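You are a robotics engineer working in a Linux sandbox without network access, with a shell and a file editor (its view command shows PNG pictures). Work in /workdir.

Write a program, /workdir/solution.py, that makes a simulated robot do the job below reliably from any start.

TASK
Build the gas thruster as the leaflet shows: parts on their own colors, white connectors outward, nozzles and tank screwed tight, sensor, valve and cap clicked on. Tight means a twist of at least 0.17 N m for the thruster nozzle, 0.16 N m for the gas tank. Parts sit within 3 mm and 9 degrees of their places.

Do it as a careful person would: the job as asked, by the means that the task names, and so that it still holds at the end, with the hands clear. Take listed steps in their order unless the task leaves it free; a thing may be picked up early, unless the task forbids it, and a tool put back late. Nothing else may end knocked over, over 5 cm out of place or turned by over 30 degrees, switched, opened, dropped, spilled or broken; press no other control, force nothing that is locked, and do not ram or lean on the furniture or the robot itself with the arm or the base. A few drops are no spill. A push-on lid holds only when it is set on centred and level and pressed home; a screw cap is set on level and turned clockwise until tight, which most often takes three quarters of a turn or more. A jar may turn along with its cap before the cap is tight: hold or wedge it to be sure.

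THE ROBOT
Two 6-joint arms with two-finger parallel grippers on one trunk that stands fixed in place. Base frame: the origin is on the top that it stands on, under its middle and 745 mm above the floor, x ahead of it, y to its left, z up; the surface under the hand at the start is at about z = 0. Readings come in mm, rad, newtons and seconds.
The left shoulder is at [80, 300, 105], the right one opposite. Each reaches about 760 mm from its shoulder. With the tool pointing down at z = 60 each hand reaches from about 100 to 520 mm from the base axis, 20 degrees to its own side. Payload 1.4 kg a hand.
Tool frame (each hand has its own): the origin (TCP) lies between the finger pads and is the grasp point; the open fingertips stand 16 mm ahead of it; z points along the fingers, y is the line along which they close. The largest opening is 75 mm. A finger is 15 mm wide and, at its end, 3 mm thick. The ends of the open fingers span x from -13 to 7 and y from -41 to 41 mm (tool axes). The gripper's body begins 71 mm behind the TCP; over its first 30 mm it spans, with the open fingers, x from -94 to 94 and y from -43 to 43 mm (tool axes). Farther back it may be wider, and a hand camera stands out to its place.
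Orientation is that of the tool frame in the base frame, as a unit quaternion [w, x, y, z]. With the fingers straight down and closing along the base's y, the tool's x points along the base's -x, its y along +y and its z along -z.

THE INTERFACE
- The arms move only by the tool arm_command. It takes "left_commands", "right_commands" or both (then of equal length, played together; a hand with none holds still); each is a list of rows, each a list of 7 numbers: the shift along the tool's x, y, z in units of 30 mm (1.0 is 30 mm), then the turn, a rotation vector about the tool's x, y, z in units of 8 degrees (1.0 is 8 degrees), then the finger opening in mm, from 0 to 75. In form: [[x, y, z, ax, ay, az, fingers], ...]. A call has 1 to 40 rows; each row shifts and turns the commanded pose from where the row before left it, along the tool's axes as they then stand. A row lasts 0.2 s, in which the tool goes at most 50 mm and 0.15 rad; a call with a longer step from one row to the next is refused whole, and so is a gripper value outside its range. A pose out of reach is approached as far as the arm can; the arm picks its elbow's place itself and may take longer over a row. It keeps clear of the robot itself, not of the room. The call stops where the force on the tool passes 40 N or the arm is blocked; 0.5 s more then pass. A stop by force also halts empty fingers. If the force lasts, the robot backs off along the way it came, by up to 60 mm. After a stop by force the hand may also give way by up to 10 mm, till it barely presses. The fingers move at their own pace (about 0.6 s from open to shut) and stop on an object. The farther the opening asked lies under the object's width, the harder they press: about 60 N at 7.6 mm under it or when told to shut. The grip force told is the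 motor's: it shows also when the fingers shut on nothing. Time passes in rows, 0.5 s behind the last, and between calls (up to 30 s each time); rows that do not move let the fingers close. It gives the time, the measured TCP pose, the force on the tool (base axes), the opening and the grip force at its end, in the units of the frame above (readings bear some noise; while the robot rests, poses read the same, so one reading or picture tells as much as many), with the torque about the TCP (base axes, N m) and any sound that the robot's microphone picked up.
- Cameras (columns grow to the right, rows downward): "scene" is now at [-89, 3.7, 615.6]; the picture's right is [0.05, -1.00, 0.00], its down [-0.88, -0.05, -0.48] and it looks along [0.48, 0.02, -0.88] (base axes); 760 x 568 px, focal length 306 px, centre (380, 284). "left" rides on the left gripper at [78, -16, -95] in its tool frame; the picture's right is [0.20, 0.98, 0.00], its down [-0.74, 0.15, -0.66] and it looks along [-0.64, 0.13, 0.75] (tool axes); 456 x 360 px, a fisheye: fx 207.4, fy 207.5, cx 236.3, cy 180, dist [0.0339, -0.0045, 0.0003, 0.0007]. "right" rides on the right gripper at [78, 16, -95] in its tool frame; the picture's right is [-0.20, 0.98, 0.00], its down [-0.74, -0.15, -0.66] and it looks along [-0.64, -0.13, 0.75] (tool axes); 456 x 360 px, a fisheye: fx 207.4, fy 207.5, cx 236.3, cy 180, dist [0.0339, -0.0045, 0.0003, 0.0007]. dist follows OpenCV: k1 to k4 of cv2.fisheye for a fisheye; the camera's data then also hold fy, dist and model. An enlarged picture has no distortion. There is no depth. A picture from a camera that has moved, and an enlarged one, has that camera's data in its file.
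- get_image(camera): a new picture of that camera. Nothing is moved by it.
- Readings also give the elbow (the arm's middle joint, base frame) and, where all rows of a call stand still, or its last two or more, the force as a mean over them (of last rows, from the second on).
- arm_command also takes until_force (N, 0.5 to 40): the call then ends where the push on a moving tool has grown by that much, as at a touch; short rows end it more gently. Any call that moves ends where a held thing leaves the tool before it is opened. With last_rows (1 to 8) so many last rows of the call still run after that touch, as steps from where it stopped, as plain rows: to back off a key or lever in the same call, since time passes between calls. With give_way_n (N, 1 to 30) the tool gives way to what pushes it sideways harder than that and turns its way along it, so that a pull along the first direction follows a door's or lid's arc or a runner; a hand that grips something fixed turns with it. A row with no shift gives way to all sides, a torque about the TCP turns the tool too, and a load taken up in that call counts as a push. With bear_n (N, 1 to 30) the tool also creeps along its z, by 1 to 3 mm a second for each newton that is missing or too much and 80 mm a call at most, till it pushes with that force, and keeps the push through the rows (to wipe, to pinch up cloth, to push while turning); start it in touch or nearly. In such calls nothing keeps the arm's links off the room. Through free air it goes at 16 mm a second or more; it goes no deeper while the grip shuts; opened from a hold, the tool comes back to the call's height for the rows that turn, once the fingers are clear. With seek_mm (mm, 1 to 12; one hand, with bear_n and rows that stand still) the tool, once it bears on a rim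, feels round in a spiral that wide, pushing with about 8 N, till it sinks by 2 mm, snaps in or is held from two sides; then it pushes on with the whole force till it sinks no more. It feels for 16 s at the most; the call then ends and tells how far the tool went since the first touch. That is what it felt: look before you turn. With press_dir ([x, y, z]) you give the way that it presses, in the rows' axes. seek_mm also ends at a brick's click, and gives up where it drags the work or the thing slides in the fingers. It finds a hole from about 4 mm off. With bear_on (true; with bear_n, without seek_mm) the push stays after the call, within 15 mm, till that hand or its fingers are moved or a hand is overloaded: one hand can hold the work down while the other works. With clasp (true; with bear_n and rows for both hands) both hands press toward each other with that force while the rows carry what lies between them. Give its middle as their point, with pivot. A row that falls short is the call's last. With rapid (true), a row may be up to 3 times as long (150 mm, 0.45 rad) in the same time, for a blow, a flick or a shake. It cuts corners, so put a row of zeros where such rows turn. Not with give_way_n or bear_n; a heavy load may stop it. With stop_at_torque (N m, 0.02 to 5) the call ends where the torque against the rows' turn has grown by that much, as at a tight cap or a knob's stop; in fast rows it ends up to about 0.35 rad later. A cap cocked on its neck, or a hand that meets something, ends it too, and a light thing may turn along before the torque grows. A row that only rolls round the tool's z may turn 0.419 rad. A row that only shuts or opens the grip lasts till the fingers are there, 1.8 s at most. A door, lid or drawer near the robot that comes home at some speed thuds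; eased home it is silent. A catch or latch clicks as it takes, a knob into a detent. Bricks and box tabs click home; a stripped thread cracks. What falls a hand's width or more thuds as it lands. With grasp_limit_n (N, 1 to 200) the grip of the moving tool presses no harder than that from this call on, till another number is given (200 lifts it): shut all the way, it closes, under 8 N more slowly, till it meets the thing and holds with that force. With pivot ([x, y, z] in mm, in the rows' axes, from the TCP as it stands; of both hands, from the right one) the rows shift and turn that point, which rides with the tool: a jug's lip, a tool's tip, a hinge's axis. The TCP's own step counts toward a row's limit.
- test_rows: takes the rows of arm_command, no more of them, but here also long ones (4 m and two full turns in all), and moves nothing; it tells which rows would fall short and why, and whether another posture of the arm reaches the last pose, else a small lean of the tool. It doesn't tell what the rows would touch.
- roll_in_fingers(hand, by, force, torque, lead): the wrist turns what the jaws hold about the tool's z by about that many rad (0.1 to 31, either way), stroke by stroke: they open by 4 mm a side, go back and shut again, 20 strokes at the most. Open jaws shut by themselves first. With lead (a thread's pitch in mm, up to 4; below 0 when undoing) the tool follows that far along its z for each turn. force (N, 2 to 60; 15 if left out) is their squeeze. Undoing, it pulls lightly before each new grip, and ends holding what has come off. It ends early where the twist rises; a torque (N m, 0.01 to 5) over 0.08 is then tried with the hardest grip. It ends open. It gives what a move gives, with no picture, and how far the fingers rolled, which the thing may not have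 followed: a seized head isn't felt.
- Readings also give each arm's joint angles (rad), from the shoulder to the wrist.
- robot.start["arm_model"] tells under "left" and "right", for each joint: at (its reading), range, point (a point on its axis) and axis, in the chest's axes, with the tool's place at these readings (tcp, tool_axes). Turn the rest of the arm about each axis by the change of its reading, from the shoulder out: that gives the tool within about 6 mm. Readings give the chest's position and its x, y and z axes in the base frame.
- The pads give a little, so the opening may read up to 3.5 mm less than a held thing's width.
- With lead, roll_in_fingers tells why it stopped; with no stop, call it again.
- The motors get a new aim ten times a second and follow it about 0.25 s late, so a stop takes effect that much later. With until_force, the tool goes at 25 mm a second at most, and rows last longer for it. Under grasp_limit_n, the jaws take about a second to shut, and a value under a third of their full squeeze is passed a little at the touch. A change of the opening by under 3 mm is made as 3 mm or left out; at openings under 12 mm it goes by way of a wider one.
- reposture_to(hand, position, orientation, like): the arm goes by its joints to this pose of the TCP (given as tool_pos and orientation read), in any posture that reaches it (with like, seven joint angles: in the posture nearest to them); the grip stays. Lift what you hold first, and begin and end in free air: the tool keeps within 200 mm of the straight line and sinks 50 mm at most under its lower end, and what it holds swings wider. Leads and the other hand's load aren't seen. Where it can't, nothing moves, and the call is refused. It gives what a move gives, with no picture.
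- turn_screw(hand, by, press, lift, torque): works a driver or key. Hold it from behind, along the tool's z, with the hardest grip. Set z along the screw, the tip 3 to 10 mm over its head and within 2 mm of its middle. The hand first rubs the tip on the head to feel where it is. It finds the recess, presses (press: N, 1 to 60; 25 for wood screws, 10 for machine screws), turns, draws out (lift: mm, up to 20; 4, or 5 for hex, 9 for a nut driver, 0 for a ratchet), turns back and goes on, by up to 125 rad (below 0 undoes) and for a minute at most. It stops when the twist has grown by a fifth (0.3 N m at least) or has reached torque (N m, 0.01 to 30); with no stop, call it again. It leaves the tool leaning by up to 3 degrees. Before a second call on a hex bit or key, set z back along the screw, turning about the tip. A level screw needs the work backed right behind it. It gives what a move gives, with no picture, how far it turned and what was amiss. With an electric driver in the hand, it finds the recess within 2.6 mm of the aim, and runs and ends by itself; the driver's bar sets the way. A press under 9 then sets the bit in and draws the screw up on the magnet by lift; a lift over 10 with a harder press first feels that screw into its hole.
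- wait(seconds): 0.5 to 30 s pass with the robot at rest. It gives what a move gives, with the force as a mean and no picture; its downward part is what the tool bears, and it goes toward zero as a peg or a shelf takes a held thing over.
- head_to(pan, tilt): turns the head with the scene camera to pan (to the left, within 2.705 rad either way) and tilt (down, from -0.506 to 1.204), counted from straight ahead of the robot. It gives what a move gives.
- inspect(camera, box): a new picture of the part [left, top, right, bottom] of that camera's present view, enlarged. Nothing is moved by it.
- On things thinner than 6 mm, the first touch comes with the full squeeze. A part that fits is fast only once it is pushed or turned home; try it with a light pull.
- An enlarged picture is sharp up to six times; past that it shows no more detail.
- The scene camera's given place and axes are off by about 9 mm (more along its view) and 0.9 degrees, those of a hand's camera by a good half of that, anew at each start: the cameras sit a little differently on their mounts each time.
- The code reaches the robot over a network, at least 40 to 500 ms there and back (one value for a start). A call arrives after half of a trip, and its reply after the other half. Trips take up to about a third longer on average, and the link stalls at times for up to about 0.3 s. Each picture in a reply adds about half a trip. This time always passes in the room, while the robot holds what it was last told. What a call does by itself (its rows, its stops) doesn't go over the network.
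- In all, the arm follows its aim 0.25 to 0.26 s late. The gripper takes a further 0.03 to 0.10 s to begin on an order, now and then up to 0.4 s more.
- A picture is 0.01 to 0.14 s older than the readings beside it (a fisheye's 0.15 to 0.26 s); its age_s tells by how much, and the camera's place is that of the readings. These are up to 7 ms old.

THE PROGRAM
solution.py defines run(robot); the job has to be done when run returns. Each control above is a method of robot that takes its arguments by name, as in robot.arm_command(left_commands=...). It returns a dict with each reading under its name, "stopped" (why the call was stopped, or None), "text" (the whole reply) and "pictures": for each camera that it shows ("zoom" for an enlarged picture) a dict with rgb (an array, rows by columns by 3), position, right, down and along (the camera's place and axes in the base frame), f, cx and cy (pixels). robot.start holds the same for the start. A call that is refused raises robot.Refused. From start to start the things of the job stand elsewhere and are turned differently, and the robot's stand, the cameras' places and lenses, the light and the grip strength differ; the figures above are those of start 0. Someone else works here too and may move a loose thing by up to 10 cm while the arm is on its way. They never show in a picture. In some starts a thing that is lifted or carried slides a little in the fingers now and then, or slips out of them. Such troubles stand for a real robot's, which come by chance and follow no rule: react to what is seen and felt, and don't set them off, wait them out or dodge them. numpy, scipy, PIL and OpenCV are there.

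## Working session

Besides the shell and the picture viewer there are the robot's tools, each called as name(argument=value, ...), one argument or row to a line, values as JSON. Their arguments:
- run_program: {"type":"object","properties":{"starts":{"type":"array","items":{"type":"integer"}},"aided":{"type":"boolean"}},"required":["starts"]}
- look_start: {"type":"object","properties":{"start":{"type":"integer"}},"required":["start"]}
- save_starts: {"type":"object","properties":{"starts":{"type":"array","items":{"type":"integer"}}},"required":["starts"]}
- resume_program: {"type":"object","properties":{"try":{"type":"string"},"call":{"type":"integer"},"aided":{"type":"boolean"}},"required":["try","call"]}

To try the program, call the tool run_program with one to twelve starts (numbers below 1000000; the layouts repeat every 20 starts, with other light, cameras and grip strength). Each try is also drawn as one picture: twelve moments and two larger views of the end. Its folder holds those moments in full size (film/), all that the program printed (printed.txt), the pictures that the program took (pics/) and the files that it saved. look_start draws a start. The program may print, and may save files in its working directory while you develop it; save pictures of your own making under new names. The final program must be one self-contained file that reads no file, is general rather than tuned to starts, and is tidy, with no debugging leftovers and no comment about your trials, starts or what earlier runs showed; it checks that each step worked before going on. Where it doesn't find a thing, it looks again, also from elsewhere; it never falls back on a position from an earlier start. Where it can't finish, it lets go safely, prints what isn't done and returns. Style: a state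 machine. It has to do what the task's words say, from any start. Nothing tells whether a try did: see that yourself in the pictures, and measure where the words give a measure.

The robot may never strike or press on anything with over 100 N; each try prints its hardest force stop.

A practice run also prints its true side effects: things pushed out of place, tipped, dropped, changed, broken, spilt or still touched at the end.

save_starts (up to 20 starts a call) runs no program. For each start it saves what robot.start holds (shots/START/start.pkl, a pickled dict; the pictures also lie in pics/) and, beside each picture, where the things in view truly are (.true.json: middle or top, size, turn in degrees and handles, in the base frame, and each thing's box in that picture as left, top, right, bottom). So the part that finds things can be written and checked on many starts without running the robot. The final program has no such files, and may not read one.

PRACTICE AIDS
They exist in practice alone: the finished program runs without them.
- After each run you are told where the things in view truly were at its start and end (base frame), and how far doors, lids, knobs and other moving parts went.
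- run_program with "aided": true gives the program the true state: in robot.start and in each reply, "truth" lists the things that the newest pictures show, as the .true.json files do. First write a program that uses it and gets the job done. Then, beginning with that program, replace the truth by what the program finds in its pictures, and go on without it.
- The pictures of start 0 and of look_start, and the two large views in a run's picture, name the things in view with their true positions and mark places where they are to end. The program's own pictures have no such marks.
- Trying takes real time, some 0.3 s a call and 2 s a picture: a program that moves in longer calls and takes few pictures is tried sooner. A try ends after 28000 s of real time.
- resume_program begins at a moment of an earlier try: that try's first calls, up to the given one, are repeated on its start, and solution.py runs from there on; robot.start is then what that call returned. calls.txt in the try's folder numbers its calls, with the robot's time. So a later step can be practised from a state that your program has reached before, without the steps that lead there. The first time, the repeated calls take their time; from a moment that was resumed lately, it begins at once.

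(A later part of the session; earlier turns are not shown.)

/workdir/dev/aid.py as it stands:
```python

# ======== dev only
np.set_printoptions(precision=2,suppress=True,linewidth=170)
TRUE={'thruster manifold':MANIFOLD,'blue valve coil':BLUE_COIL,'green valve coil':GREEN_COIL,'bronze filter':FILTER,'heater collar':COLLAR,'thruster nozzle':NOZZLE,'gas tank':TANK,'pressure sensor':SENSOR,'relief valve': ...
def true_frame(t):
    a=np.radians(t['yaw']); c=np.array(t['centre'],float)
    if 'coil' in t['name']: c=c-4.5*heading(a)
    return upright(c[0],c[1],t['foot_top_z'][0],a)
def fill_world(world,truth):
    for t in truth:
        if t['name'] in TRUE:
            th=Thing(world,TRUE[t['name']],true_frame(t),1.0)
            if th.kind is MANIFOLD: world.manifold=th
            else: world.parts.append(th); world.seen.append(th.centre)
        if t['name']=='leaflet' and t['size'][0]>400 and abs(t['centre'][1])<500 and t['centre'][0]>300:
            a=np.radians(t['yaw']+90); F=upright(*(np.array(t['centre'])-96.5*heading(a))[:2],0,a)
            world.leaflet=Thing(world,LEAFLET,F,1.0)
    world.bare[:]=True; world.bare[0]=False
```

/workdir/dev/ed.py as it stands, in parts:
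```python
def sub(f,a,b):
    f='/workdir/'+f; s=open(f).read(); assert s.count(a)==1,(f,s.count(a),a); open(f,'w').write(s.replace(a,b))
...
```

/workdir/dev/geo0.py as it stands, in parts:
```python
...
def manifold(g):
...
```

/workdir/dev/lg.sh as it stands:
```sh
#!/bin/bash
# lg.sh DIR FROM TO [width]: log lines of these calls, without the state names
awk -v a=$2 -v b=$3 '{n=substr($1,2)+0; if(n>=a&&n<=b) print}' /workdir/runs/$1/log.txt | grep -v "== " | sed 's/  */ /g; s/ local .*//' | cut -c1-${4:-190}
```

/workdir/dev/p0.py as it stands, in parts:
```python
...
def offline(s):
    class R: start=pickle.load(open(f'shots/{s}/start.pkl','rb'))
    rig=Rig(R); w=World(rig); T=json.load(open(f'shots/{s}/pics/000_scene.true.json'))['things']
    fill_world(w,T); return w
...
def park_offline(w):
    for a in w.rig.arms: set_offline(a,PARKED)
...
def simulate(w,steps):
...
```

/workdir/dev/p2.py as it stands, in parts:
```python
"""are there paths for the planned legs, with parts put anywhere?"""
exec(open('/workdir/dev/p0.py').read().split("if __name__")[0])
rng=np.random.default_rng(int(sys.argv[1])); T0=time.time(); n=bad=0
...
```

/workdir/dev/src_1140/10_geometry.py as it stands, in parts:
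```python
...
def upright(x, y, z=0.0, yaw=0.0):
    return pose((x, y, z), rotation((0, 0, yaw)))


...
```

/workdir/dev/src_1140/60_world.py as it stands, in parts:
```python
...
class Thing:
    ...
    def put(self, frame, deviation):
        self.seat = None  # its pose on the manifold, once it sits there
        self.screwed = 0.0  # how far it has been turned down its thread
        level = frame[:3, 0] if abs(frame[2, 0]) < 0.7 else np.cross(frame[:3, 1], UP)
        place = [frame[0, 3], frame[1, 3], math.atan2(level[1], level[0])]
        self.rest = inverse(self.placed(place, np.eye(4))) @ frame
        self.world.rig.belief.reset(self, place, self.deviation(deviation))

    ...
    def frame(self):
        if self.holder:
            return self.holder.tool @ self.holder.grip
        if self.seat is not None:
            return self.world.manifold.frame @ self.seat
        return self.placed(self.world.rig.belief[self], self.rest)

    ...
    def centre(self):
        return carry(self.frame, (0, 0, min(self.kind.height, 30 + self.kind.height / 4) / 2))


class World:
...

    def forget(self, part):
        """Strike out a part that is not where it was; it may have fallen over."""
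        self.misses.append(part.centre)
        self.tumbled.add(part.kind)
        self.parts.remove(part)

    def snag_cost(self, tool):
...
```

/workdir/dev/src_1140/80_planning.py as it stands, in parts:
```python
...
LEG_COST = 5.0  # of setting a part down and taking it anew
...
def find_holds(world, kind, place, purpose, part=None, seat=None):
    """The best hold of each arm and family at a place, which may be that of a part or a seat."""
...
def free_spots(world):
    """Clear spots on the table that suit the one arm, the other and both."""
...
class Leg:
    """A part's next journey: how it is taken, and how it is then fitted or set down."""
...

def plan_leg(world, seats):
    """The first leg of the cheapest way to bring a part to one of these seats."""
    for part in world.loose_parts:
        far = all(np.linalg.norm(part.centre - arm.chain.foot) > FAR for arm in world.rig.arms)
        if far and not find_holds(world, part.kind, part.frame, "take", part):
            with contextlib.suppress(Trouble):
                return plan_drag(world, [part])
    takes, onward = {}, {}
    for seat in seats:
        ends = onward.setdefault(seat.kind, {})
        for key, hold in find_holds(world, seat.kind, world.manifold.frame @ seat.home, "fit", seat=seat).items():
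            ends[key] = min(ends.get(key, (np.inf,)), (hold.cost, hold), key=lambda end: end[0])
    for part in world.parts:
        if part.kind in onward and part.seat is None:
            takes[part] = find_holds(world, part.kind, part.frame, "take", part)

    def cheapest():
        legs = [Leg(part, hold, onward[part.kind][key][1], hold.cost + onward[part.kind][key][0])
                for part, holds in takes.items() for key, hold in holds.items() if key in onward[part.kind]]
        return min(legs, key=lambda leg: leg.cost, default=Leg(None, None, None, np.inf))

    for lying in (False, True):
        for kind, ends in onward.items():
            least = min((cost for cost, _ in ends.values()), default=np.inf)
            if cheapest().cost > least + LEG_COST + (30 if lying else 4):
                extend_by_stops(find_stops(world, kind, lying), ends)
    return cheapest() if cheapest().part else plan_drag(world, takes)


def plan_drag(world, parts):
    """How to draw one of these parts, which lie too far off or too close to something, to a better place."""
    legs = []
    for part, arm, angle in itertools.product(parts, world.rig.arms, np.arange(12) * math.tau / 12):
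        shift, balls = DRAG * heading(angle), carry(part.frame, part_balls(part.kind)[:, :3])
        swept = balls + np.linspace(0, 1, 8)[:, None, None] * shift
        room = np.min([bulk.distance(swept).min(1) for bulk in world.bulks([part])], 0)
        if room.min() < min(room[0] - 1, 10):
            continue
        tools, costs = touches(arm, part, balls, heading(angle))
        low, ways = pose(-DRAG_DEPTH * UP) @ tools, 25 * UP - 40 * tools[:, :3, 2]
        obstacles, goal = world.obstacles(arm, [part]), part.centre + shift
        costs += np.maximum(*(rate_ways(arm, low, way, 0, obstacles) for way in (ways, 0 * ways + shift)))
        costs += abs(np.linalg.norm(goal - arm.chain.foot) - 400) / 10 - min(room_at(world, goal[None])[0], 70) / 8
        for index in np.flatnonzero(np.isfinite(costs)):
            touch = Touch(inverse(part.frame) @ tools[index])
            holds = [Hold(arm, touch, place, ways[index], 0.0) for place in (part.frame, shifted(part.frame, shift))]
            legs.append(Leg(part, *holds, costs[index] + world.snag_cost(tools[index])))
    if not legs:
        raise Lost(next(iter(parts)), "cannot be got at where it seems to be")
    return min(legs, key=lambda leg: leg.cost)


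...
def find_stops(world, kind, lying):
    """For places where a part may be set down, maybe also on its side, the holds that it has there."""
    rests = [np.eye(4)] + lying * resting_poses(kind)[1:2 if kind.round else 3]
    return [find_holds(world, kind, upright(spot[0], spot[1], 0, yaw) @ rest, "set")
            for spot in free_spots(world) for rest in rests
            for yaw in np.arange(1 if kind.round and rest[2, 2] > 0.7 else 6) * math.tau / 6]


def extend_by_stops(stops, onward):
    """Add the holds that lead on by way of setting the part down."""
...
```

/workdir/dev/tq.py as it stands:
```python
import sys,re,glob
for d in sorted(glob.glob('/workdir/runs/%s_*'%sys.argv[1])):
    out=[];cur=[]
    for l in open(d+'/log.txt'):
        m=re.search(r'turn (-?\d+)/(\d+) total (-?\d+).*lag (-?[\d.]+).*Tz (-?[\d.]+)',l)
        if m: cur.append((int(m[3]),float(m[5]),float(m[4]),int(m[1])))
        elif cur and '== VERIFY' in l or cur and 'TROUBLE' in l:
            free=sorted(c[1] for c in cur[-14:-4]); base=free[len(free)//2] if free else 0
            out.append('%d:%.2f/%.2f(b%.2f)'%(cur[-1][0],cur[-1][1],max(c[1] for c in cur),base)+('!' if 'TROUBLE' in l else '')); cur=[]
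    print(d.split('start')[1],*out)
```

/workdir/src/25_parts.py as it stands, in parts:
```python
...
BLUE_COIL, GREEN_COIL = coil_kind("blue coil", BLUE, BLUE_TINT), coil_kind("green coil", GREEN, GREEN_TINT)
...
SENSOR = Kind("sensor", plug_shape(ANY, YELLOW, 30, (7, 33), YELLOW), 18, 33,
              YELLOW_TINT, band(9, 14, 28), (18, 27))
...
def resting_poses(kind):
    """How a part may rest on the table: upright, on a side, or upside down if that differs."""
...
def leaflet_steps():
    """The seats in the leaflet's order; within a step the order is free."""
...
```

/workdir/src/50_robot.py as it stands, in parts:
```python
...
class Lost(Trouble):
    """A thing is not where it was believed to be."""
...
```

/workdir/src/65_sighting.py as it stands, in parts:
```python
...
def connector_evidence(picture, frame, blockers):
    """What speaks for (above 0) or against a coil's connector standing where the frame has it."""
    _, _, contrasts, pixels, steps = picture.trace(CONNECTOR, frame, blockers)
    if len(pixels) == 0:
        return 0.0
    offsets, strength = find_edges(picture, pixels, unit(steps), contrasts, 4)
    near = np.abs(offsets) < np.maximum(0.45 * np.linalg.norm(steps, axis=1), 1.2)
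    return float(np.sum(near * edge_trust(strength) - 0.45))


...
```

```bash
cd /workdir; python3 dev/tq.py 040 | cut -c1-200; for d in runs/040_start*; do echo -n "$d snaps $(grep -c "'heard': 'snap" $d/log.txt) bug $(grep -c BUG $d/log.txt) short $(grep -c '    ~ ' $d/log.txt) | "; done; echo; dev/lg.sh 040_start160 150 330 230 | grep -v "check . manifold" | grep -v "^\[[0-9]* [0-9]*s\] \[" | head -50
```

```text
129 1469:0.35/0.35(b0.08) 1455:0.36/0.36(b0.09) 1463:0.33/0.33(b0.07) 1459:0.44/0.44(b0.07) 1443:0.49/0.49(b0.10)
130 1454:0.42/0.42(b0.06) 1455:0.38/0.38(b0.07) 1465:0.37/0.37(b0.06) 1454:0.45/0.45(b0.11) 1445:0.60/0.60(b0.16)
133 1466:0.43/0.43(b0.08) 1472:0.42/0.42(b0.12) 1466:0.45/0.45(b0.06) 1458:0.46/0.46(b0.10) 1443:0.61/0.61(b0.09)
138 1463:0.37/0.37(b0.04) 1456:0.39/0.39(b0.04) 1468:0.47/0.47(b0.06) 1455:0.43/0.43(b0.08) 1440:0.46/0.46(b0.06)
141 1460:0.45/0.45(b0.08) 1468:0.40/0.40(b0.06) 1455:0.35/0.35(b0.07) 1470:0.39/0.39(b0.05) 1437:0.42/0.42(b0.08)
160
162 1456:0.37/0.37(b0.09) 1469:0.34/0.44(b0.08) 1460:0.48/0.48(b0.09) 1463:0.38/0.38(b0.07) 1434:0.41/0.41(b0.09)
163 1468:0.32/0.32(b0.07) 1459:0.42/0.42(b0.06) 1462:0.41/0.41(b0.09) 1455:0.40/0.42(b0.07) 1443:0.68/0.68(b0.17)
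164 1465:0.37/0.38(b0.06) 1475:0.38/0.38(b0.20) 1473:0.37/0.38(b0.09) 1466:0.41/0.41(b0.08) 1446:0.44/0.44(b0.12)
165 1457:0.39/0.39(b0.06) 1461:0.39/0.39(b0.07) 1469:0.43/0.43(b0.04) 1461:0.32/0.32(b0.08) 1456:0.35/0.35(b0.09)
166 1460:0.53/0.53(b0.09) 1458:0.33/0.33(b0.05) 1455:0.39/0.39(b0.07) 1461:0.32/0.32(b0.07) 1439:0.74/0.74(b0.08)
167 1454:0.37/0.37(b0.08) 1461:0.44/0.44(b0.07) 1457:0.41/0.41(b0.07) 1457:0.43/0.43(b0.07) 1444:0.64/0.64(b0.10)
runs/040_start129 snaps 3 bug 0 short 0 | runs/040_start130 snaps 3 bug 0 short 0 | runs/040_start133 snaps 3 bug 0 short 0 | runs/040_start138 snaps 3 bug 0 short 0 | runs/040_start141 snaps 3 bug 0 short 0 | runs/040_start160 snaps 0 bug 0 short 0 | runs/040_start162 snaps 3 bug 0 short 0 | runs/040_start163 snaps 3 bug 0 short 5 | runs/040_start164 snaps 3 bug 0 short 0 | runs/040_start165 snaps 3 bug 0 short 0 | runs/040_start166 snaps 3 bug 0 short 0 | runs/040_start167 snaps 3 bug 0 short 0 | 
[150 195s] check r green coil s0.86 n110 moved [-0.55 0.32 -0.43]
[160 205s] close_on gap 23.0 grip vs plan [-0.18 0. 0.43]
[163 208s] check_load green coil s0.68 n72 gap 23.0 change [ 5.45 -0.03 -0.7 0.37 -0.74 0.38]
[165 215s] check_load green coil s0.51 n60 gap 23.0 change [ 0.01 0.03 0.24 -0.01 -0.37 -0.37]
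[172 222s] sink to -7.0 () {'first': 8} calls 1 foot [ 0.91 0.56 33.35] lead [-0.3 -0.56 -4.57] F [1.1 2.1 3.1] Tz -0.02
[173 227s] wiggle 7.0 foot [ 1.06 -1.35 26.69] lead [-1.07 0.83 3.8 ]
[174 229s] sink to -7.0 () {} calls 1 foot [ 0.2 0.58 24.19] lead [-1.15 0.3 -4.77] F [3.3 3.2 4.5] Tz -0.04
[175 234s] wiggle 7.0 foot [ 0.44 0.29 18.87] lead [-0.51 -0.5 2.37]
[178 238s] sink to -7.0 () {} calls 3 foot [ 0.49 -1.22 0.2 ] lead [-0.89 0.25 -7.22] F [2.7 4.2 4.2] Tz -0.01
[183 243s] check_seat s0.75 n106 [ 0.72 -0.25 0.49 0.02 -1.28 0.9 ]
[184 247s] plan_leg 0.3s green coil l tilt9 lev20 spin90 across at[467. 48.] c4.6 -> l tilt9 lev20 spin90 across at[395. 12.] c6.1 SEAT
[187 253s] check FAILED: the green coil is not where it was s0.00 n0
[187 253s] TROUBLE the green coil is not where it was 
[191 260s] found scene collar(439,-150) m0.95 green coil(460,107) m0.86 -collar
[191 260s] plan_leg 0.3s green coil l tilt9 lev20 spin90 across at[460. 107.] c4.0 -> l tilt9 lev20 spin90 across at[395. 12.] c6.1 SEAT
[194 269s] check l green coil s0.77 n109 moved [0.76 1.2 0.25]
[203 279s] close_on gap 31.8 grip vs plan [0.37 0. 0.31]
[206 282s] check_load green coil s0.73 n85 gap 31.8 change [-2.97 0.01 1.04 -0.81 -0.93 0.39]
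[207 285s] * arm_command {} stopped in row 9 (left hand): the held thing left the tool; the commanded pose is now the measured one {}
[207 285s] go off [ 25.36 68.98 13.59 2.14 3.07 -56.12] dq [-0.1 -0. -0.05 0.1 -0.11 -1.08] known True rows 18 F [ 0.7 0.8 -0.1] Tz -0.01
[207 285s] TROUBLE the green coil has left the fingers 
[211 291s] found scene green coil(482,126) UPSIDE m0.72
[211 291s] plan_leg FAILED: the green coil cannot be got at where it seems to be 
[211 291s] TROUBLE the green coil cannot be got at where it seems to be 
[212 291s] found scene green coil(482,126) UPSIDE m0.62 nozzle(243,372) m0.77 -nozzle
[212 291s] plan_leg FAILED: the green coil cannot be got at where it seems to be 
[212 291s] TROUBLE the green coil cannot be got at where it seems to be 
[213 291s] found scene green coil(482,126) UPSIDE m0.48 nozzle(243,372) m0.77 -nozzle
[214 291s] found scene collar(439,-150) m0.95 -collar
[215 291s] found scene nozzle(158,-56) m0.86 cap(302,-81) m0.85 -cap -nozzle
[221 291s] found scene nozzle(422,-312) m0.81 -nozzle
[240 339s] found scene nozzle(243,372) m0.79 -nozzle
[248 349s] found scene nozzle(422,-312) m0.81 -nozzle
[251 349s] plan_leg FAILED: the green coil cannot be got at where it seems to be 
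[251 349s] TROUBLE the green coil cannot be got at where it seems to be 
[252 349s] found scene filter(423,432) m0.71 -filter
[287 394s] found scene nozzle(243,372) m0.80 -nozzle
[295 404s] found scene green coil(482,126) UPSIDE m0.80
[296 404s] plan_leg FAILED: the green coil cannot be got at where it seems to be 
[296 404s] TROUBLE the green coil cannot be got at where it seems to be 
[297 404s] found scene green coil(483,126) UPSIDE m0.61 filter(423,432) m0.72 -filter
[297 404s] plan_leg FAILED: the green coil cannot be got at where it seems to be 
[297 404s] TROUBLE the green coil cannot be got at where it seems to be 
[298 404s] found scene green coil(483,126) UPSIDE m0.46
```

View /workdir/runs/040_start160/film.png

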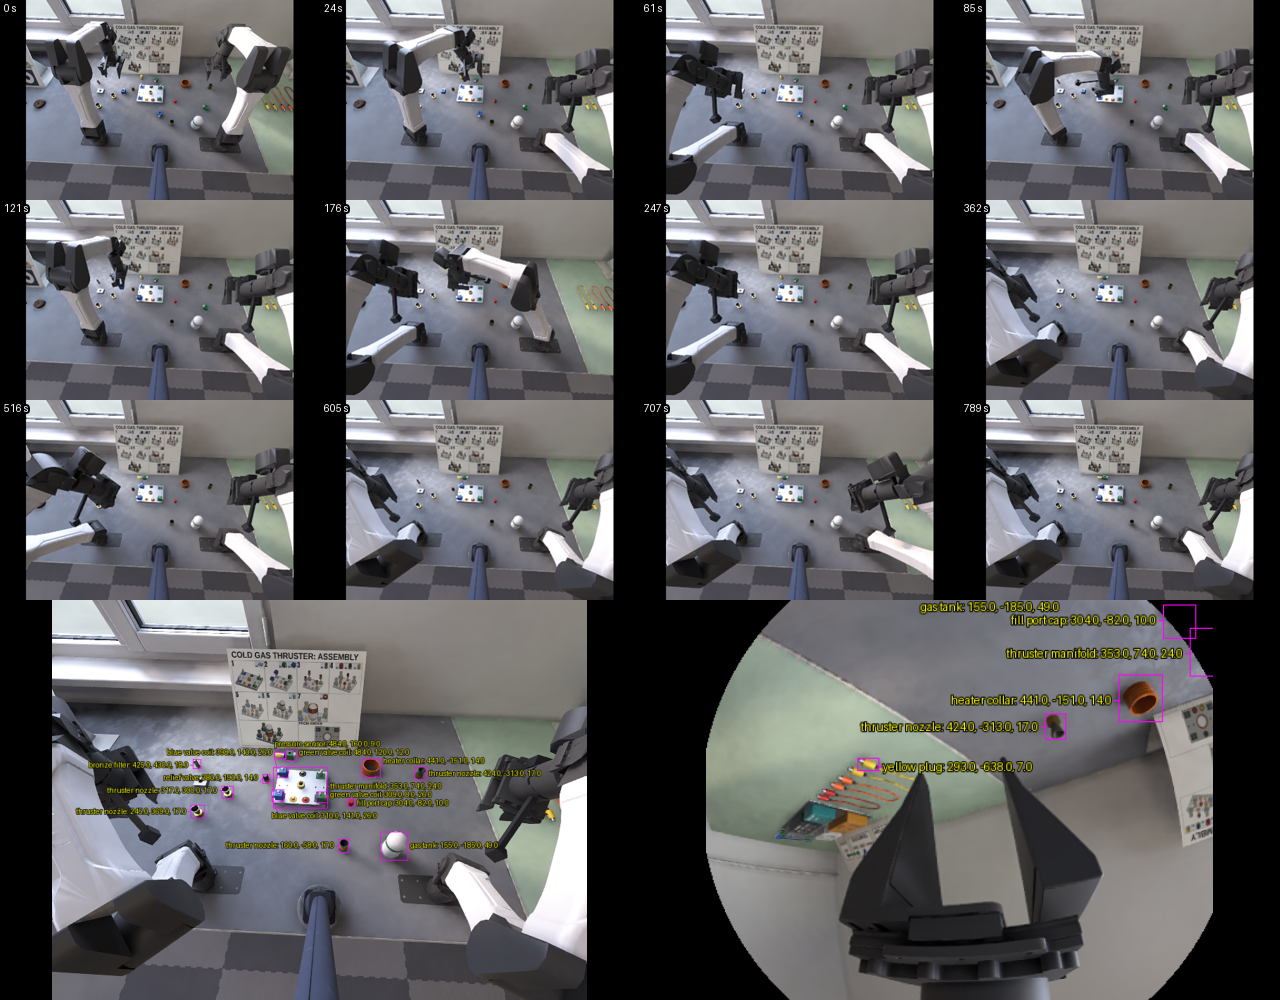

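```bash
cd /workdir; cat src/70_survey.py | sed -n 1,150p; cat dev/p0.py
```

```text
# ---------------------------------------------------------------- finding things anew

TILE = 1 / 8  # half the height of an enlarged picture, as a share of the plain view


def readings_at(picture, image, points, places):
    """For each place (x, y, yaw): what the image has where these points of a thing there would be."""
    flat = (points[:, 0] + 1j * points[:, 1]) * np.exp(1j * places[:, 2:]) + places[:, :1] + 1j * places[:, 1:2]
    pixels = picture.project(np.stack(np.broadcast_arrays(flat.real, flat.imag, points[:, 2]), -1))
    return picture.sample(pixels, image) * picture.shows(pixels)[..., None]


def best_places(rate, places, steps, count):
    """The best of the places that lie apart, each made finer; gives their scores and frames."""
    scores, best = np.concatenate([rate(chunk) for chunk in np.array_split(places, len(places) // 400 + 1)]), []
    for _ in range(count):
        place = places[np.argmax(scores)]
        alike = np.abs(np.column_stack([places[:, :2] - place[:2], wrap(places[:, 2] - place[2])])) < 2.5 * steps
        scores[alike.all(1)] = -np.inf
        for scale in (1, 0.4, 0.15):
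            near = place + grid(*[np.linspace(-1, 1, 7)] * 3) * steps * scale
            place = near[np.argmax(rate(near))]
        best.append((rate(place[None])[0], upright(place[0], place[1], 0, place[2])))
    return sorted(best, key=lambda one: -one[0])


def guess_leaflet(picture, blockers):
    """Where the leaflet stands, by the dark patches on its page; None if it isn't seen."""
    page = np.random.default_rng(0).uniform((0, -205, 5), (0, 205, 295), (400, 3))
    ink = np.any([(page[:, 1] > y0) & (page[:, 1] < y1) & (page[:, 2] > z0) & (page[:, 2] < z1)
                  for y0, y1, z0, z1 in PRINT], 0)
    table = grid([-14], np.arange(-190, 200, 12), [0])
    points, paper = np.vstack([carry(SHEET, page), table]), np.append(~ink, np.zeros(len(table)))
    far = picture.eye + 2000 * picture.rays(grid(*[np.arange(4, side, 8) for side in picture.size]))
    free = ~np.any([shape.hides(frame, picture.eye, far, 8.0) for shape, frame in blockers], 0)
    free = cv2.resize(np.float32(free.reshape(picture.size // 8).T), picture.size)
    grey = np.log(picture.blurred(2).mean(-1) + 20) - np.log(picture.blurred(14).mean(-1) + 20)
    layers = np.dstack([np.clip(grey, -0.3, 0.3), free])

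    def rate(places):
        values, weights = np.moveaxis(readings_at(picture, layers, points, places), -1, 0)
        values, marks = (weights * (one - (weights * one).sum(1, keepdims=True) / (weights.sum(1, keepdims=True) + 1))
                         for one in (values, paper))
        return np.sum(unit(values) * unit(marks), 1) * np.sqrt(weights.mean(1))

    places = grid(np.arange(200, 760, 20), np.arange(-600, 600, 20), np.arange(-1.2, 1.25, 0.12))
    bearings = np.arctan2(places[:, 1] - picture.eye[1], places[:, 0] - picture.eye[0])
    score, frame = best_places(rate, places[np.abs(places[:, 2] - bearings) < 0.7], np.array([20, 20, 0.12]), 6)[0]
    if score > 0.48:
        return fit(picture, LEAFLET.shape, frame, spread((10, 10, 0.1), (0.01, 0.01, 2)), blockers, (7, 5, 4, 3))


def guess_manifold(picture):
    """Frames in which the manifold's coloured places fall on their colours, the likeliest first."""
    tints = [BLUE_TINT] * 2 + [GREEN_TINT] * 2 + [RED_TINT, YELLOW_TINT]
    points = np.array([(*place, PLATE_TOP + 3) for place in
                       (*STEMS["blue"], *STEMS["green"], STUDS["cap"], STUDS["sensor"])])
    masks = [cv2.GaussianBlur(np.float32(picture.mask(tint)), (0, 0), 2) for tint in tints]
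    anchors = [(picture.on_level(pixel, PLATE_TOP + 3), point) for point, tint in zip(points[:4], tints)
               for pixel in spots(picture, tint, 5)]
    places = np.array([(*(anchor - rotation((0, 0, yaw)) @ point)[:2], yaw) for anchor, point in anchors
                       for yaw in np.arange(0, math.tau, 0.08)])

    def rate(places):
        return sum(np.sqrt(np.minimum(readings_at(picture, mask, point[None], places)[:, 0, 0], 0.5))
                   for mask, point in zip(masks, points))

    return [frame for _, frame in best_places(rate, places, np.array([8, 8, 0.1]), 4)] if anchors else []


def spots(picture, tint, least):
    """The middles of the spots that have a tint and at least so many pixels."""
    mask = cv2.morphologyEx(picture.mask(tint), cv2.MORPH_CLOSE, np.ones((3, 3)))
    _, _, sizes, middles = cv2.connectedComponentsWithStats(mask)
    return middles[1:][sizes[1:, cv2.CC_STAT_AREA] >= least] + 0.5


@dataclass
class Sighting:
    kind: Kind
    frame: np.ndarray  # resting on what bears it
    found: Fit
    merit: float


def identify(picture, pixel, kind, rests, blockers):
    """How a part of this kind, resting in one of these ways, best explains a tinted spot."""
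    starts = []
    for rest in rests:
        turns = not kind.round or abs(rest[2, 2]) < 0.7
        for yaw in np.arange(16 if turns else 1) * math.tau / 16:
            frame = upright(*picture.on_level(pixel, 10)[:2], 0, yaw) @ rest
            middle = patch_in_view(picture, kind, frame).mean(0)
            frame = shifted(frame, picture.on_level(pixel, middle[2]) - middle)
            starts.append((*search(picture, kind.shape, frame, 3 + kind.width / 4, blockers), turns))
    sightings = []
    for frame, _, turns in sorted(starts, key=lambda start: -start[1])[:2 + 2 * len(rests)]:
        found = fit(picture, kind.shape, frame, spread(10, (0.5, 0.5, 10 if turns else 0.01)), blockers, (6, 4, 3, 3))
        frame = nudged(frame, difference(found.frame, frame) * (0, 0, 0, 0, 0, 1))
        merit = found.support * min(found.count / 40, 1) * math.sqrt(painted(picture, kind, found.frame, blockers))
        sightings.append(Sighting(kind, frame, found, merit - 0.04 * (frame[2, 2] < 0.7)))
    best = max(sightings, key=lambda sighting: sighting.merit)
    if not kind.round and best.merit > 0.3:
        change, best.found = tell_apart(picture, kind, best.found, blockers, tumbled=len(rests) > 1)
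        best.frame = best.frame if change is None else best.frame @ change
    return best


def examine(world, picture):
    """Take note of the loose parts that an enlarged picture shows; a fallen one may lie on the manifold."""
    fixed = [(thing.kind.shape, thing.frame) for thing in world.things if thing not in world.loose_parts]
    arms = world.blockers(picture.camera, ignoring=world.things)
    plate, sightings = MANIFOLD.bulks[0].at(world.manifold.frame), []
    for kind, floor in [*((kind, 0) for kind in KIT), *((kind, PLATE_TOP) for kind in world.tumbled)]:
        rests = [shifted(rest, floor * UP) for rest in resting_poses(kind)[:None if kind in world.tumbled else 1]]
        for pixel in spots(picture, kind.tint, 25):
            point = picture.on_level(pixel, floor + 8)[None]
            borne = plate.distance(point) < 10 if floor else within_range(world, point)
            if picture.shows(pixel, 20) and borne[0] \
                    and not any(shape.hides(frame, picture.eye, point, 1.0)[0] for shape, frame in fixed):
                sightings.append(identify(picture, pixel, kind, rests, fixed + arms))
    for sighting in sorted(sightings, key=lambda one: -one.merit):
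        admit(world, picture, sighting)


def admit(world, picture, sighting):
    """Count a sighting as a part, unless it is poor or something better is known in its place."""
    centre = carry(sighting.frame, (0, 0, min(sighting.kind.height, 30 + sighting.kind.height / 4) / 2))
    worth = sighting.merit - 0.15 * sum(np.linalg.norm(centre - miss) < 20 for miss in world.misses)
    rivals = [part for part in world.parts
              if np.linalg.norm((part.centre - centre)[:2]) < 0.46 * (part.kind.width + sighting.kind.width)]
    fellows = [part for part in world.parts if part.kind is sighting.kind and part not in rivals]
    if len(fellows) >= KIT[sighting.kind]:
        rivals.append(min(fellows, key=lambda part: part.merit + (part.seat is not None)))
    if worth < 0.42 or any(rival.merit >= worth or rival.seat is not None for rival in rivals):
        return
    part = Thing(world, sighting.kind, sighting.frame, merit=worth)
    if world.observe(picture, part, sighting.found) is not None:
        world.parts = [other for other in world.parts if other not in rivals] + [part]
        world.seen.append(part.centre)


def within_range(world, points):
    """Which points of the table may hold parts: near the manifold, in reach, and before the wall."""
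    reach = np.min([np.linalg.norm(points - arm.chain.foot, axis=1) for arm in world.rig.arms], 0)
    wall = LEAFLET.bulks[-1].at(world.leaflet.frame)
    return (np.linalg.norm(points - world.manifold.centre, axis=1) < 640) & (reach < 800) & (wall.distance(points) > 0)


def note_bare(world, picture, cells):
exec(open('/workdir/dev/lib.py').read()); exec(open('/workdir/dev/aid.py').read())
import time
def offline(s):
    class R: start=pickle.load(open(f'shots/{s}/start.pkl','rb'))
    rig=Rig(R); w=World(rig); T=json.load(open(f'shots/{s}/pics/000_scene.true.json'))['things']
    fill_world(w,T); return w
def set_offline(a,q):
    T=a.chain.forward(q)[0]; x,y,z,ww=Rotation.from_matrix(T[:3,:3]).as_quat()
    a.rig.readings={**a.rig.readings,a.name+'_tool_pos':T[:3,3],a.name+'_orientation':[ww,x,y,z],a.name+'_joint angles':np.insert(q,2,0)}
def park_offline(w):
    for a in w.rig.arms: set_offline(a,PARKED)
def hs(h): return f'{h.arm.name[0]} TOUCH {(h.tool@pose((0,0,16)))[:3,3]-h.place[:3,3]} z{h.tool[:3,2]} y{h.tool[:3,1]}' if isinstance(h.grasp,Touch) else f'{h.arm.name[0]}{h.grasp.tilt}'+('x' if h.grasp.across else '')+('s' if h.grasp.slant else '')+('t' if h.grasp.depth!=PADS else '')+(f'/{np.degrees(h.stroke):.0f}' if h.stroke else '')
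def simulate(w,steps):
    out=[]
    for step in steps:
        n=0
        while step:
            for k in {x.kind for x in step}:
                if not any(p.kind is k and p.seat is None for p in w.parts): step[:]=[x for x in step if x.kind is not k]; out.append('absent '+k.name)
            if not step: break
            try: leg=plan_leg(w,step)
            except Trouble as e: out.append('NONE:'+step[0].kind.name); step.pop(0); continue
            out.append(f'{leg.part.kind.name[:2]}:{hs(leg.take)}'+('' if leg.leave.seat else '>'+('LIE' if leg.leave.place[2,2]<.7 else 'SET')+str(leg.leave.place[:2,3].round()))+(f'/{np.degrees(leg.leave.stroke):.0f}' if leg.leave.stroke else '')+f'({leg.cost:.0f})')
            if leg.leave.seat: leg.part.seat=leg.leave.seat.home; step.remove(leg.leave.seat); n=0
            else:
                leg.part.put(leg.leave.place,1); n+=1
                if n>4: out.append('LOOP'); step.pop(0); n=0
    return out
if __name__=='__main__':
  for s in map(int,sys.argv[1:]):
    w=offline(s); park_offline(w); t=time.time()
    out=simulate(w,leaflet_steps()); print(s,'%.0fs'%(time.time()-t),*out,flush=True)
```

```bash
cd /workdir; grep -n -A14 "TROUBLE" runs/040_start163/log.txt | cut -c1-330 | head -8; grep -B12 "in the way" runs/040_start163/log.txt | cut -c1-420 | head -16
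```

```text
109:[319 411s] TROUBLE the blue coil or something by it is in the way of the fingers 
110-[319 411s] == RECOVER
111-[322 416s] == TAKE_STOCK
112-[323 422s] == SEARCH
113-[324 422s]   found scene blue coil(152,-243) m0.78
114-[349 453s]   found scene blue coil(152,-243) m0.79 -blue coil
115-[354 464s]   found scene blue coil(152,-243) m0.79 -blue coil
116-[356 464s] == TAKE_STOCK
[300 380s] == TICK_OFF
[300 380s] == TAKE_STOCK
[301 384s] == CHOOSE
[301 384s] plan_leg 3.6s blue coil r tilt-27 lev14 spin180 at[ 151. -244.] c2.3 -> r tilt-27 lev14 spin180 at[250. -90.] c1.6 STOP
[301 384s] == FETCH
[304 395s] check r blue coil s0.92 n119 moved [1.72 0.2  0.05] local [ 0.13 -0.05  0.31 -0.37  0.61  0.11]
[308 400s]    ~ 3 rows 1.2s ["right hand out of reach, approached as far as the arm can: row 2 (row 2: the arm would meet the robot's body; short by 4.0 mm and 0.0 rad)", "right joints allow a turn about the tool's z of: [0.175, 0.0]"] [ 1.25 -0.08  0.    2.5   1.14  1.83 -0.64]
[311 403s]    ~ 1 rows 1.0s ["right hand out of reach, approached as far as the arm can: row 1 (row 1: the arm would meet the robot's body; short by 3.0 mm and 0.0 rad)", "right joints allow a turn about the tool's z of: [0.175, 0.0]"] [ 1.25 -0.08  0.    2.5   1.14  1.83 -0.64]
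[314 406s]    ~ 1 rows 1.0s ["right hand out of reach, approached as far as the arm can: row 1 (row 1: the arm would meet the robot's body; short by 3.0 mm and 0.0 rad)", "right joints allow a turn about the tool's z of: [0.175, 0.0]"] [ 1.25 -0.08  0.    2.5   1.14  1.83 -0.64]
[317 409s]    ~ 1 rows 1.0s ["right hand out of reach, approached as far as the arm can: row 1 (row 1: the arm would meet the robot's body; short by 3.0 mm and 0.0 rad)", "right joints allow a turn about the tool's z of: [0.175, 0.0]"] [ 1.25 -0.08  0.    2.5   1.14  1.83 -0.64]
[319 411s]    ~ 1 rows 1.0s ["right hand out of reach, approached as far as the arm can: row 1 (row 1: the arm would meet the robot's body; short by 3.0 mm and 0.0 rad)", "right joints allow a turn about the tool's z of: [0.175, 0.0]"] [ 1.25 -0.08  0.    2.5   1.14  1.83 -0.64]
[319 411s]   unsettled [-1.83  3.68  7.54  0.02 -0.07  0.  ] lead [0. 0. 0. 0. 0. 0.] q [ 1.25 -0.08  2.5   1.14  1.83 -0.64] F [ 0.7 -0.2  0.2] Tz -0.03 time_s: 411.4 left_tool_pos: [190.8, 301.2, 196.0] left_orientation: [0.228, 0.001, 0.974, 0.0] left_wrist_force: [0.6, -0.5, 0.4] left_wrist_torque: [0.01, 0.0, 0.02] left_finger_gap: 74.9 left_grasp
[319 411s] TROUBLE the blue coil or something by it is in the way of the fingers 
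```

```bash
cd /workdir; cat > /tmp/e.py <<'E'
exec(open('/workdir/dev/ed.py').read())
sub('src/60_world.py','''    def forget(self, part):
        """Strike out a part that is not where it was; it may have fallen over."""
        self.misses.append(part.centre)
        self.tumbled.add(part.kind)
        self.parts.remove(part)
''','''    def neighbours(self, part, reach):
        """The loose parts within reach of one, the nearest first."""
        apart = {other: np.linalg.norm(other.centre - part.centre) for other in self.loose_parts if other is not part}
        return [other for other in sorted(apart, key=apart.get) if apart[other] < reach]

    def forget(self, part):
        """Strike out a part that is not where it was, and those next to it; they may have fallen over."""
        self.misses.append(part.centre)
        for one in (part, *self.neighbours(part, 45)):
            self.tumbled.add(one.kind)
            self.parts.remove(one)
''')
sub('src/80_planning.py','''        if far and not find_holds(world, part.kind, part.frame, "take", part):
            with contextlib.suppress(Trouble):
                return plan_drag(world, [part])
''','''        leg = far and not find_holds(world, part.kind, part.frame, "take", part) and plan_drag(world, [part])
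        if leg:
            return leg
''')
sub('src/80_planning.py','''        legs = [Leg(part, hold, onward[part.kind][key][1], hold.cost + onward[part.kind][key][0])
                for part, holds in takes.items() for key, hold in holds.items() if key in onward[part.kind]]
        return min(legs, key=lambda leg: leg.cost, default=Leg(None, None, None, np.inf))
''','''        return best_leg(Leg(part, hold, onward[part.kind][key][1], hold.cost + onward[part.kind][key][0])
                        for part, holds in takes.items() for key, hold in holds.items() if key in onward[part.kind])
''')
sub('src/80_planning.py','''            least = min((cost for cost, _ in ends.values()), default=np.inf)
            if cheapest().cost > least + LEG_COST + (30 if lying else 4):
                extend_by_stops(find_stops(world, kind, lying), ends)
    return cheapest() if cheapest().part else plan_drag(world, takes)
''','''            leg, least = cheapest(), min((cost for cost, _ in ends.values()), default=np.inf)
            if ends and (leg is None or leg.cost > least + LEG_COST + (30 if lying else 4)):
                extend_by_stops(find_stops(world, kind, lying), ends)
    leg = cheapest() or plan_drag(world, takes) or plan_clearing(world, takes)
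    if leg is None:
        raise Lost(next(iter(takes)), "cannot be got at where it seems to be")
    return leg


def plan_clearing(world, parts):
    """How to get a loose neighbour of one of these parts out of the way, if there is a way."""
    for other in (other for part in parts for other in world.neighbours(part, 100)):
        takes = find_holds(world, other.kind, other.frame, "take", other)
        stops = find_stops(world, other.kind, lying=True) if takes else []
        leg = best_leg(Leg(other, takes[key], stop[key], takes[key].cost + stop[key].cost)
                       for stop in stops for key in takes if key in stop) or plan_drag(world, [other])
        if leg:
            return leg
''')
sub('src/80_planning.py','''    if not legs:
        raise Lost(next(iter(parts)), "cannot be got at where it seems to be")
    return min(legs, key=lambda leg: leg.cost)
''','''    return best_leg(legs)
''')
sub('src/80_planning.py','''def plan_leg(world, seats):''','''def best_leg(legs):
    return min(legs, key=lambda leg: leg.cost, default=None)


def plan_leg(world, seats):''')
E
python3 /tmp/e.py; cat > dev/p3.py <<'E'
exec(open('/workdir/dev/p0.py').read().split("if __name__")[0])
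for up in (0,-1):
  for sensor in ('standing','lying'):
    w=offline(0); park_offline(w); steps=leaflet_steps()
    coils=[p for p in w.parts if not p.kind.round]
    g=[p for p in coils if p.kind is GREEN_COIL]; g.sort(key=lambda p:p.centre[0])
    for p,s in zip([p for p in coils if p.kind is BLUE_COIL],steps[0][:2]): p.seat=s.home
    seats=sorted(steps[0][2:],key=lambda s:(w.manifold.frame@s.home)[0,3]); g[0].seat=seats[0].home
    g[1].put(upright(484,120,0,np.radians(-94))@resting_poses(GREEN_COIL)[up],1)
    s=[p for p in w.parts if p.kind is SENSOR][0]
    if sensor=='lying': s.put(upright(484,160,0,np.radians(82))@resting_poses(SENSOR)[1],1)
    t=time.time(); print(up,sensor,simulate(w,[[seats[1]]]),'%.0fs'%(time.time()-t),flush=True)
E
python3 dev/p3.py
```

```text
0 standing ['gr:l9(5)'] 0s
0 lying ['gr:l9(5)'] 0s
-1 standing ['se:l0>SET[160.  90.](3)', 'gr:l TOUCH [  9.39 -16.26   2.  ] z[ 0.39 -0.17 -0.91] y[0.87 0.4  0.3 ]>LIE[434. 207.](-3)', 'gr:l TOUCH [  0.   -18.97   2.  ] z[-0.  0. -1.] y[-0.97  0.24 -0.  ]>LIE[434. 307.](-5)', 'gr:l TOUCH [-0.   18.97  2.  ] z[-0.  0. -1.] y[-1.   -0.02 -0.  ]>LIE[434. 207.](-4)', 'gr:l TOUCH [  0.   -18.97   2.  ] z[-0.  0. -1.] y[-0.97  0.24 -0.  ]>LIE[434. 307.](-5)', 'LOOP'] 54s
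-1 lying ['gr:r TOUCH [ 0.   18.97  2.  ] z[ 0.5   0.5  -0.71] y[-0.14  0.85  0.5 ]>LIE[484.  20.](13)', 'gr:r TOUCH [ 9.17 15.89  2.  ] z[ 0.34  0.25 -0.91] y[-0.94  0.18 -0.3 ]>LIE[434. -67.](-2)', 'gr:r TOUCH [16.26  9.39  2.  ] z[ 0.36  0.22 -0.91] y[-0.53  0.85 -0.  ]>LIE[ 347. -117.](1)', 'gr:r TOUCH [-16.26  -9.39   2.  ] z[-0.  0. -1.] y[-0.98  0.22 -0.  ]>LIE[434. -67.](-2)', 'gr:r TOUCH [16.26  9.39  2.  ] z[ 0.36  0.22 -0.91] y[-0.53  0.85 -0.  ]>LIE[ 347. -117.](1)', 'LOOP'] 50s
```

```bash
cd /workdir; cat > /tmp/p4.py <<'E'
exec(open('/workdir/dev/p0.py').read().split("if __name__")[0])
w=offline(0); park_offline(w); steps=leaflet_steps()
coils=[p for p in w.parts if not p.kind.round]
g=[p for p in coils if p.kind is GREEN_COIL]; g.sort(key=lambda p:p.centre[0])
for p,s in zip([p for p in coils if p.kind is BLUE_COIL],steps[0][:2]): p.seat=s.home
seats=sorted(steps[0][2:],key=lambda s:(w.manifold.frame@s.home)[0,3]); g[0].seat=seats[0].home
g[1].put(upright(434,307,0,np.radians(-94))@resting_poses(GREEN_COIL)[-1],1)
def show(keys): 
    d={}
    for a,(lev,dep,t,sp) in keys: d.setdefault((a.name[0],lev,dep,sp),[]).append(t)
    for k in sorted(d): print('   ',k,sorted(d[k]))
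print(free_spots(w))
T=find_holds(w,GREEN_COIL,g[1].frame,'take',g[1]); print('takes'); show(T)
for n,rest in enumerate(resting_poses(GREEN_COIL)[:4]):
    K=set()
    for spot in free_spots(w):
        for yaw in np.arange(6)*math.tau/6: K|=set(find_holds(w,GREEN_COIL,upright(spot[0],spot[1],0,yaw)@rest,'set'))
    print('rest',n); show(k for k in K if k[0].name=='left')
E
python3 /tmp/p4.py
```

```text
[array([220.,   0.,  10.]), array([160.,  90.,  10.]), array([100., -90.,  10.]), array([ 220., -120.,   10.]), array([100., 180.,  10.]), array([190., 180.,  10.])]
takes
    ('l', 14, 6.0, 0) [180]
    ('l', 14, 6.0, 90) [180]
    ('l', 14, 6.0, 180) [180]
    ('l', 14, 13.0, 0) [153, 162, 171, 180, 189, 198, 207, 216]
    ('l', 14, 13.0, 90) [180, 189, 198, 207, 216]
    ('l', 14, 13.0, 180) [153, 162, 171, 180, 189, 198, 207, 216]
    ('l', 20, 13.0, 0) [162, 171, 180, 189]
    ('l', 20, 13.0, 90) [180, 189]
    ('l', 20, 13.0, 180) [162, 171, 180, 189]
rest 0
    ('l', 14, 6.0, 0) [0, 9, 18, 27, 36, 324, 333, 342, 351]
    ('l', 14, 6.0, 90) [0, 9, 18, 27, 36, 324, 333, 342, 351]
    ('l', 14, 6.0, 180) [0, 9, 18, 27, 36, 324, 333, 342, 351]
    ('l', 14, 6.0, 270) [0, 9, 18, 27, 36, 324, 333, 342, 351]
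    ('l', 14, 13.0, 0) [0, 9, 18, 27, 36, 45, 324, 333, 342, 351]
    ('l', 14, 13.0, 90) [0, 9, 18, 27, 36, 45, 324, 333, 342, 351]
    ('l', 14, 13.0, 180) [0, 9, 18, 27, 36, 45, 324, 333, 342, 351]
    ('l', 14, 13.0, 270) [0, 9, 18, 27, 36, 45, 324, 333, 342, 351]
    ('l', 20, 6.0, 0) [0, 9, 18, 27, 36, 45, 324, 333, 342, 351]
    ('l', 20, 6.0, 90) [0, 9, 18, 27, 36, 45, 324, 333, 342, 351]
    ('l', 20, 6.0, 180) [0, 9, 18, 27, 36, 45, 324, 333, 342, 351]
    ('l', 20, 6.0, 270) [0, 9, 18, 27, 36, 45, 324, 333, 342, 351]
    ('l', 20, 13.0, 0) [0, 9, 18, 27, 36, 45, 324, 333, 342, 351]
    ('l', 20, 13.0, 90) [0, 9, 18, 27, 36, 45, 324, 333, 342, 351]
    ('l', 20, 13.0, 180) [0, 9, 18, 27, 36, 45, 324, 333, 342, 351]
    ('l', 20, 13.0, 270) [0, 9, 18, 27, 36, 45, 324, 333, 342, 351]
rest 1
    ('l', 14, 6.0, 0) [234, 243, 252, 261, 270, 279, 288, 297, 306]
    ('l', 14, 6.0, 180) [54, 63, 72, 81, 90, 99, 108, 117, 126]
    ('l', 14, 13.0, 0) [234, 243, 252, 261, 270, 279, 288, 297, 306]
    ('l', 14, 13.0, 180) [54, 63, 72, 81, 90, 99, 108, 117, 126]
    ('l', 20, 6.0, 0) [234, 243, 252, 261, 270, 279, 288, 297, 306]
    ('l', 20, 6.0, 180) [54, 63, 72, 81, 90, 99, 108, 117, 126]
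    ('l', 20, 13.0, 0) [234, 243, 252, 261, 270, 279, 288, 297, 306]
    ('l', 20, 13.0, 180) [54, 63, 72, 81, 90, 99, 108, 117, 126]
rest 2
    ('l', 14, 6.0, 90) [234, 243, 252, 261, 270, 279, 288, 297, 306]
    ('l', 14, 6.0, 270) [54, 63, 72, 81, 90, 99, 108, 117, 126]
    ('l', 14, 13.0, 90) [234, 243, 252, 261, 270, 279, 288, 297, 306]
    ('l', 14, 13.0, 270) [54, 63, 72, 81, 90, 99, 108, 117, 126]
    ('l', 20, 6.0, 90) [234, 243, 252, 261, 270, 279, 288, 297, 306]
    ('l', 20, 6.0, 270) [54, 63, 72, 81, 90, 99, 108, 117, 126]
    ('l', 20, 13.0, 90) [234, 243, 252, 261, 270, 279, 288, 297, 306]
    ('l', 20, 13.0, 270) [54, 63, 72, 81, 90, 99, 108, 117, 126]
rest 3
    ('l', 14, 6.0, 90) [54, 63, 72, 81, 90, 99, 108, 117, 126]
    ('l', 14, 6.0, 270) [234, 243, 252, 261, 270, 279, 288, 297, 306]
    ('l', 14, 13.0, 90) [54, 63, 72, 81, 90, 99, 108, 117, 126]
    ('l', 14, 13.0, 270) [234, 243, 252, 261, 270, 279, 288, 297, 306]
    ('l', 20, 6.0, 90) [54, 63, 72, 81, 90, 99, 108, 117, 126]
    ('l', 20, 6.0, 270) [234, 243, 252, 261, 270, 279, 288, 297, 306]
    ('l', 20, 13.0, 90) [54, 63, 72, 81, 90, 99, 108, 117, 126]
    ('l', 20, 13.0, 270) [234, 243, 252, 261, 270, 279, 288, 297, 306]
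```

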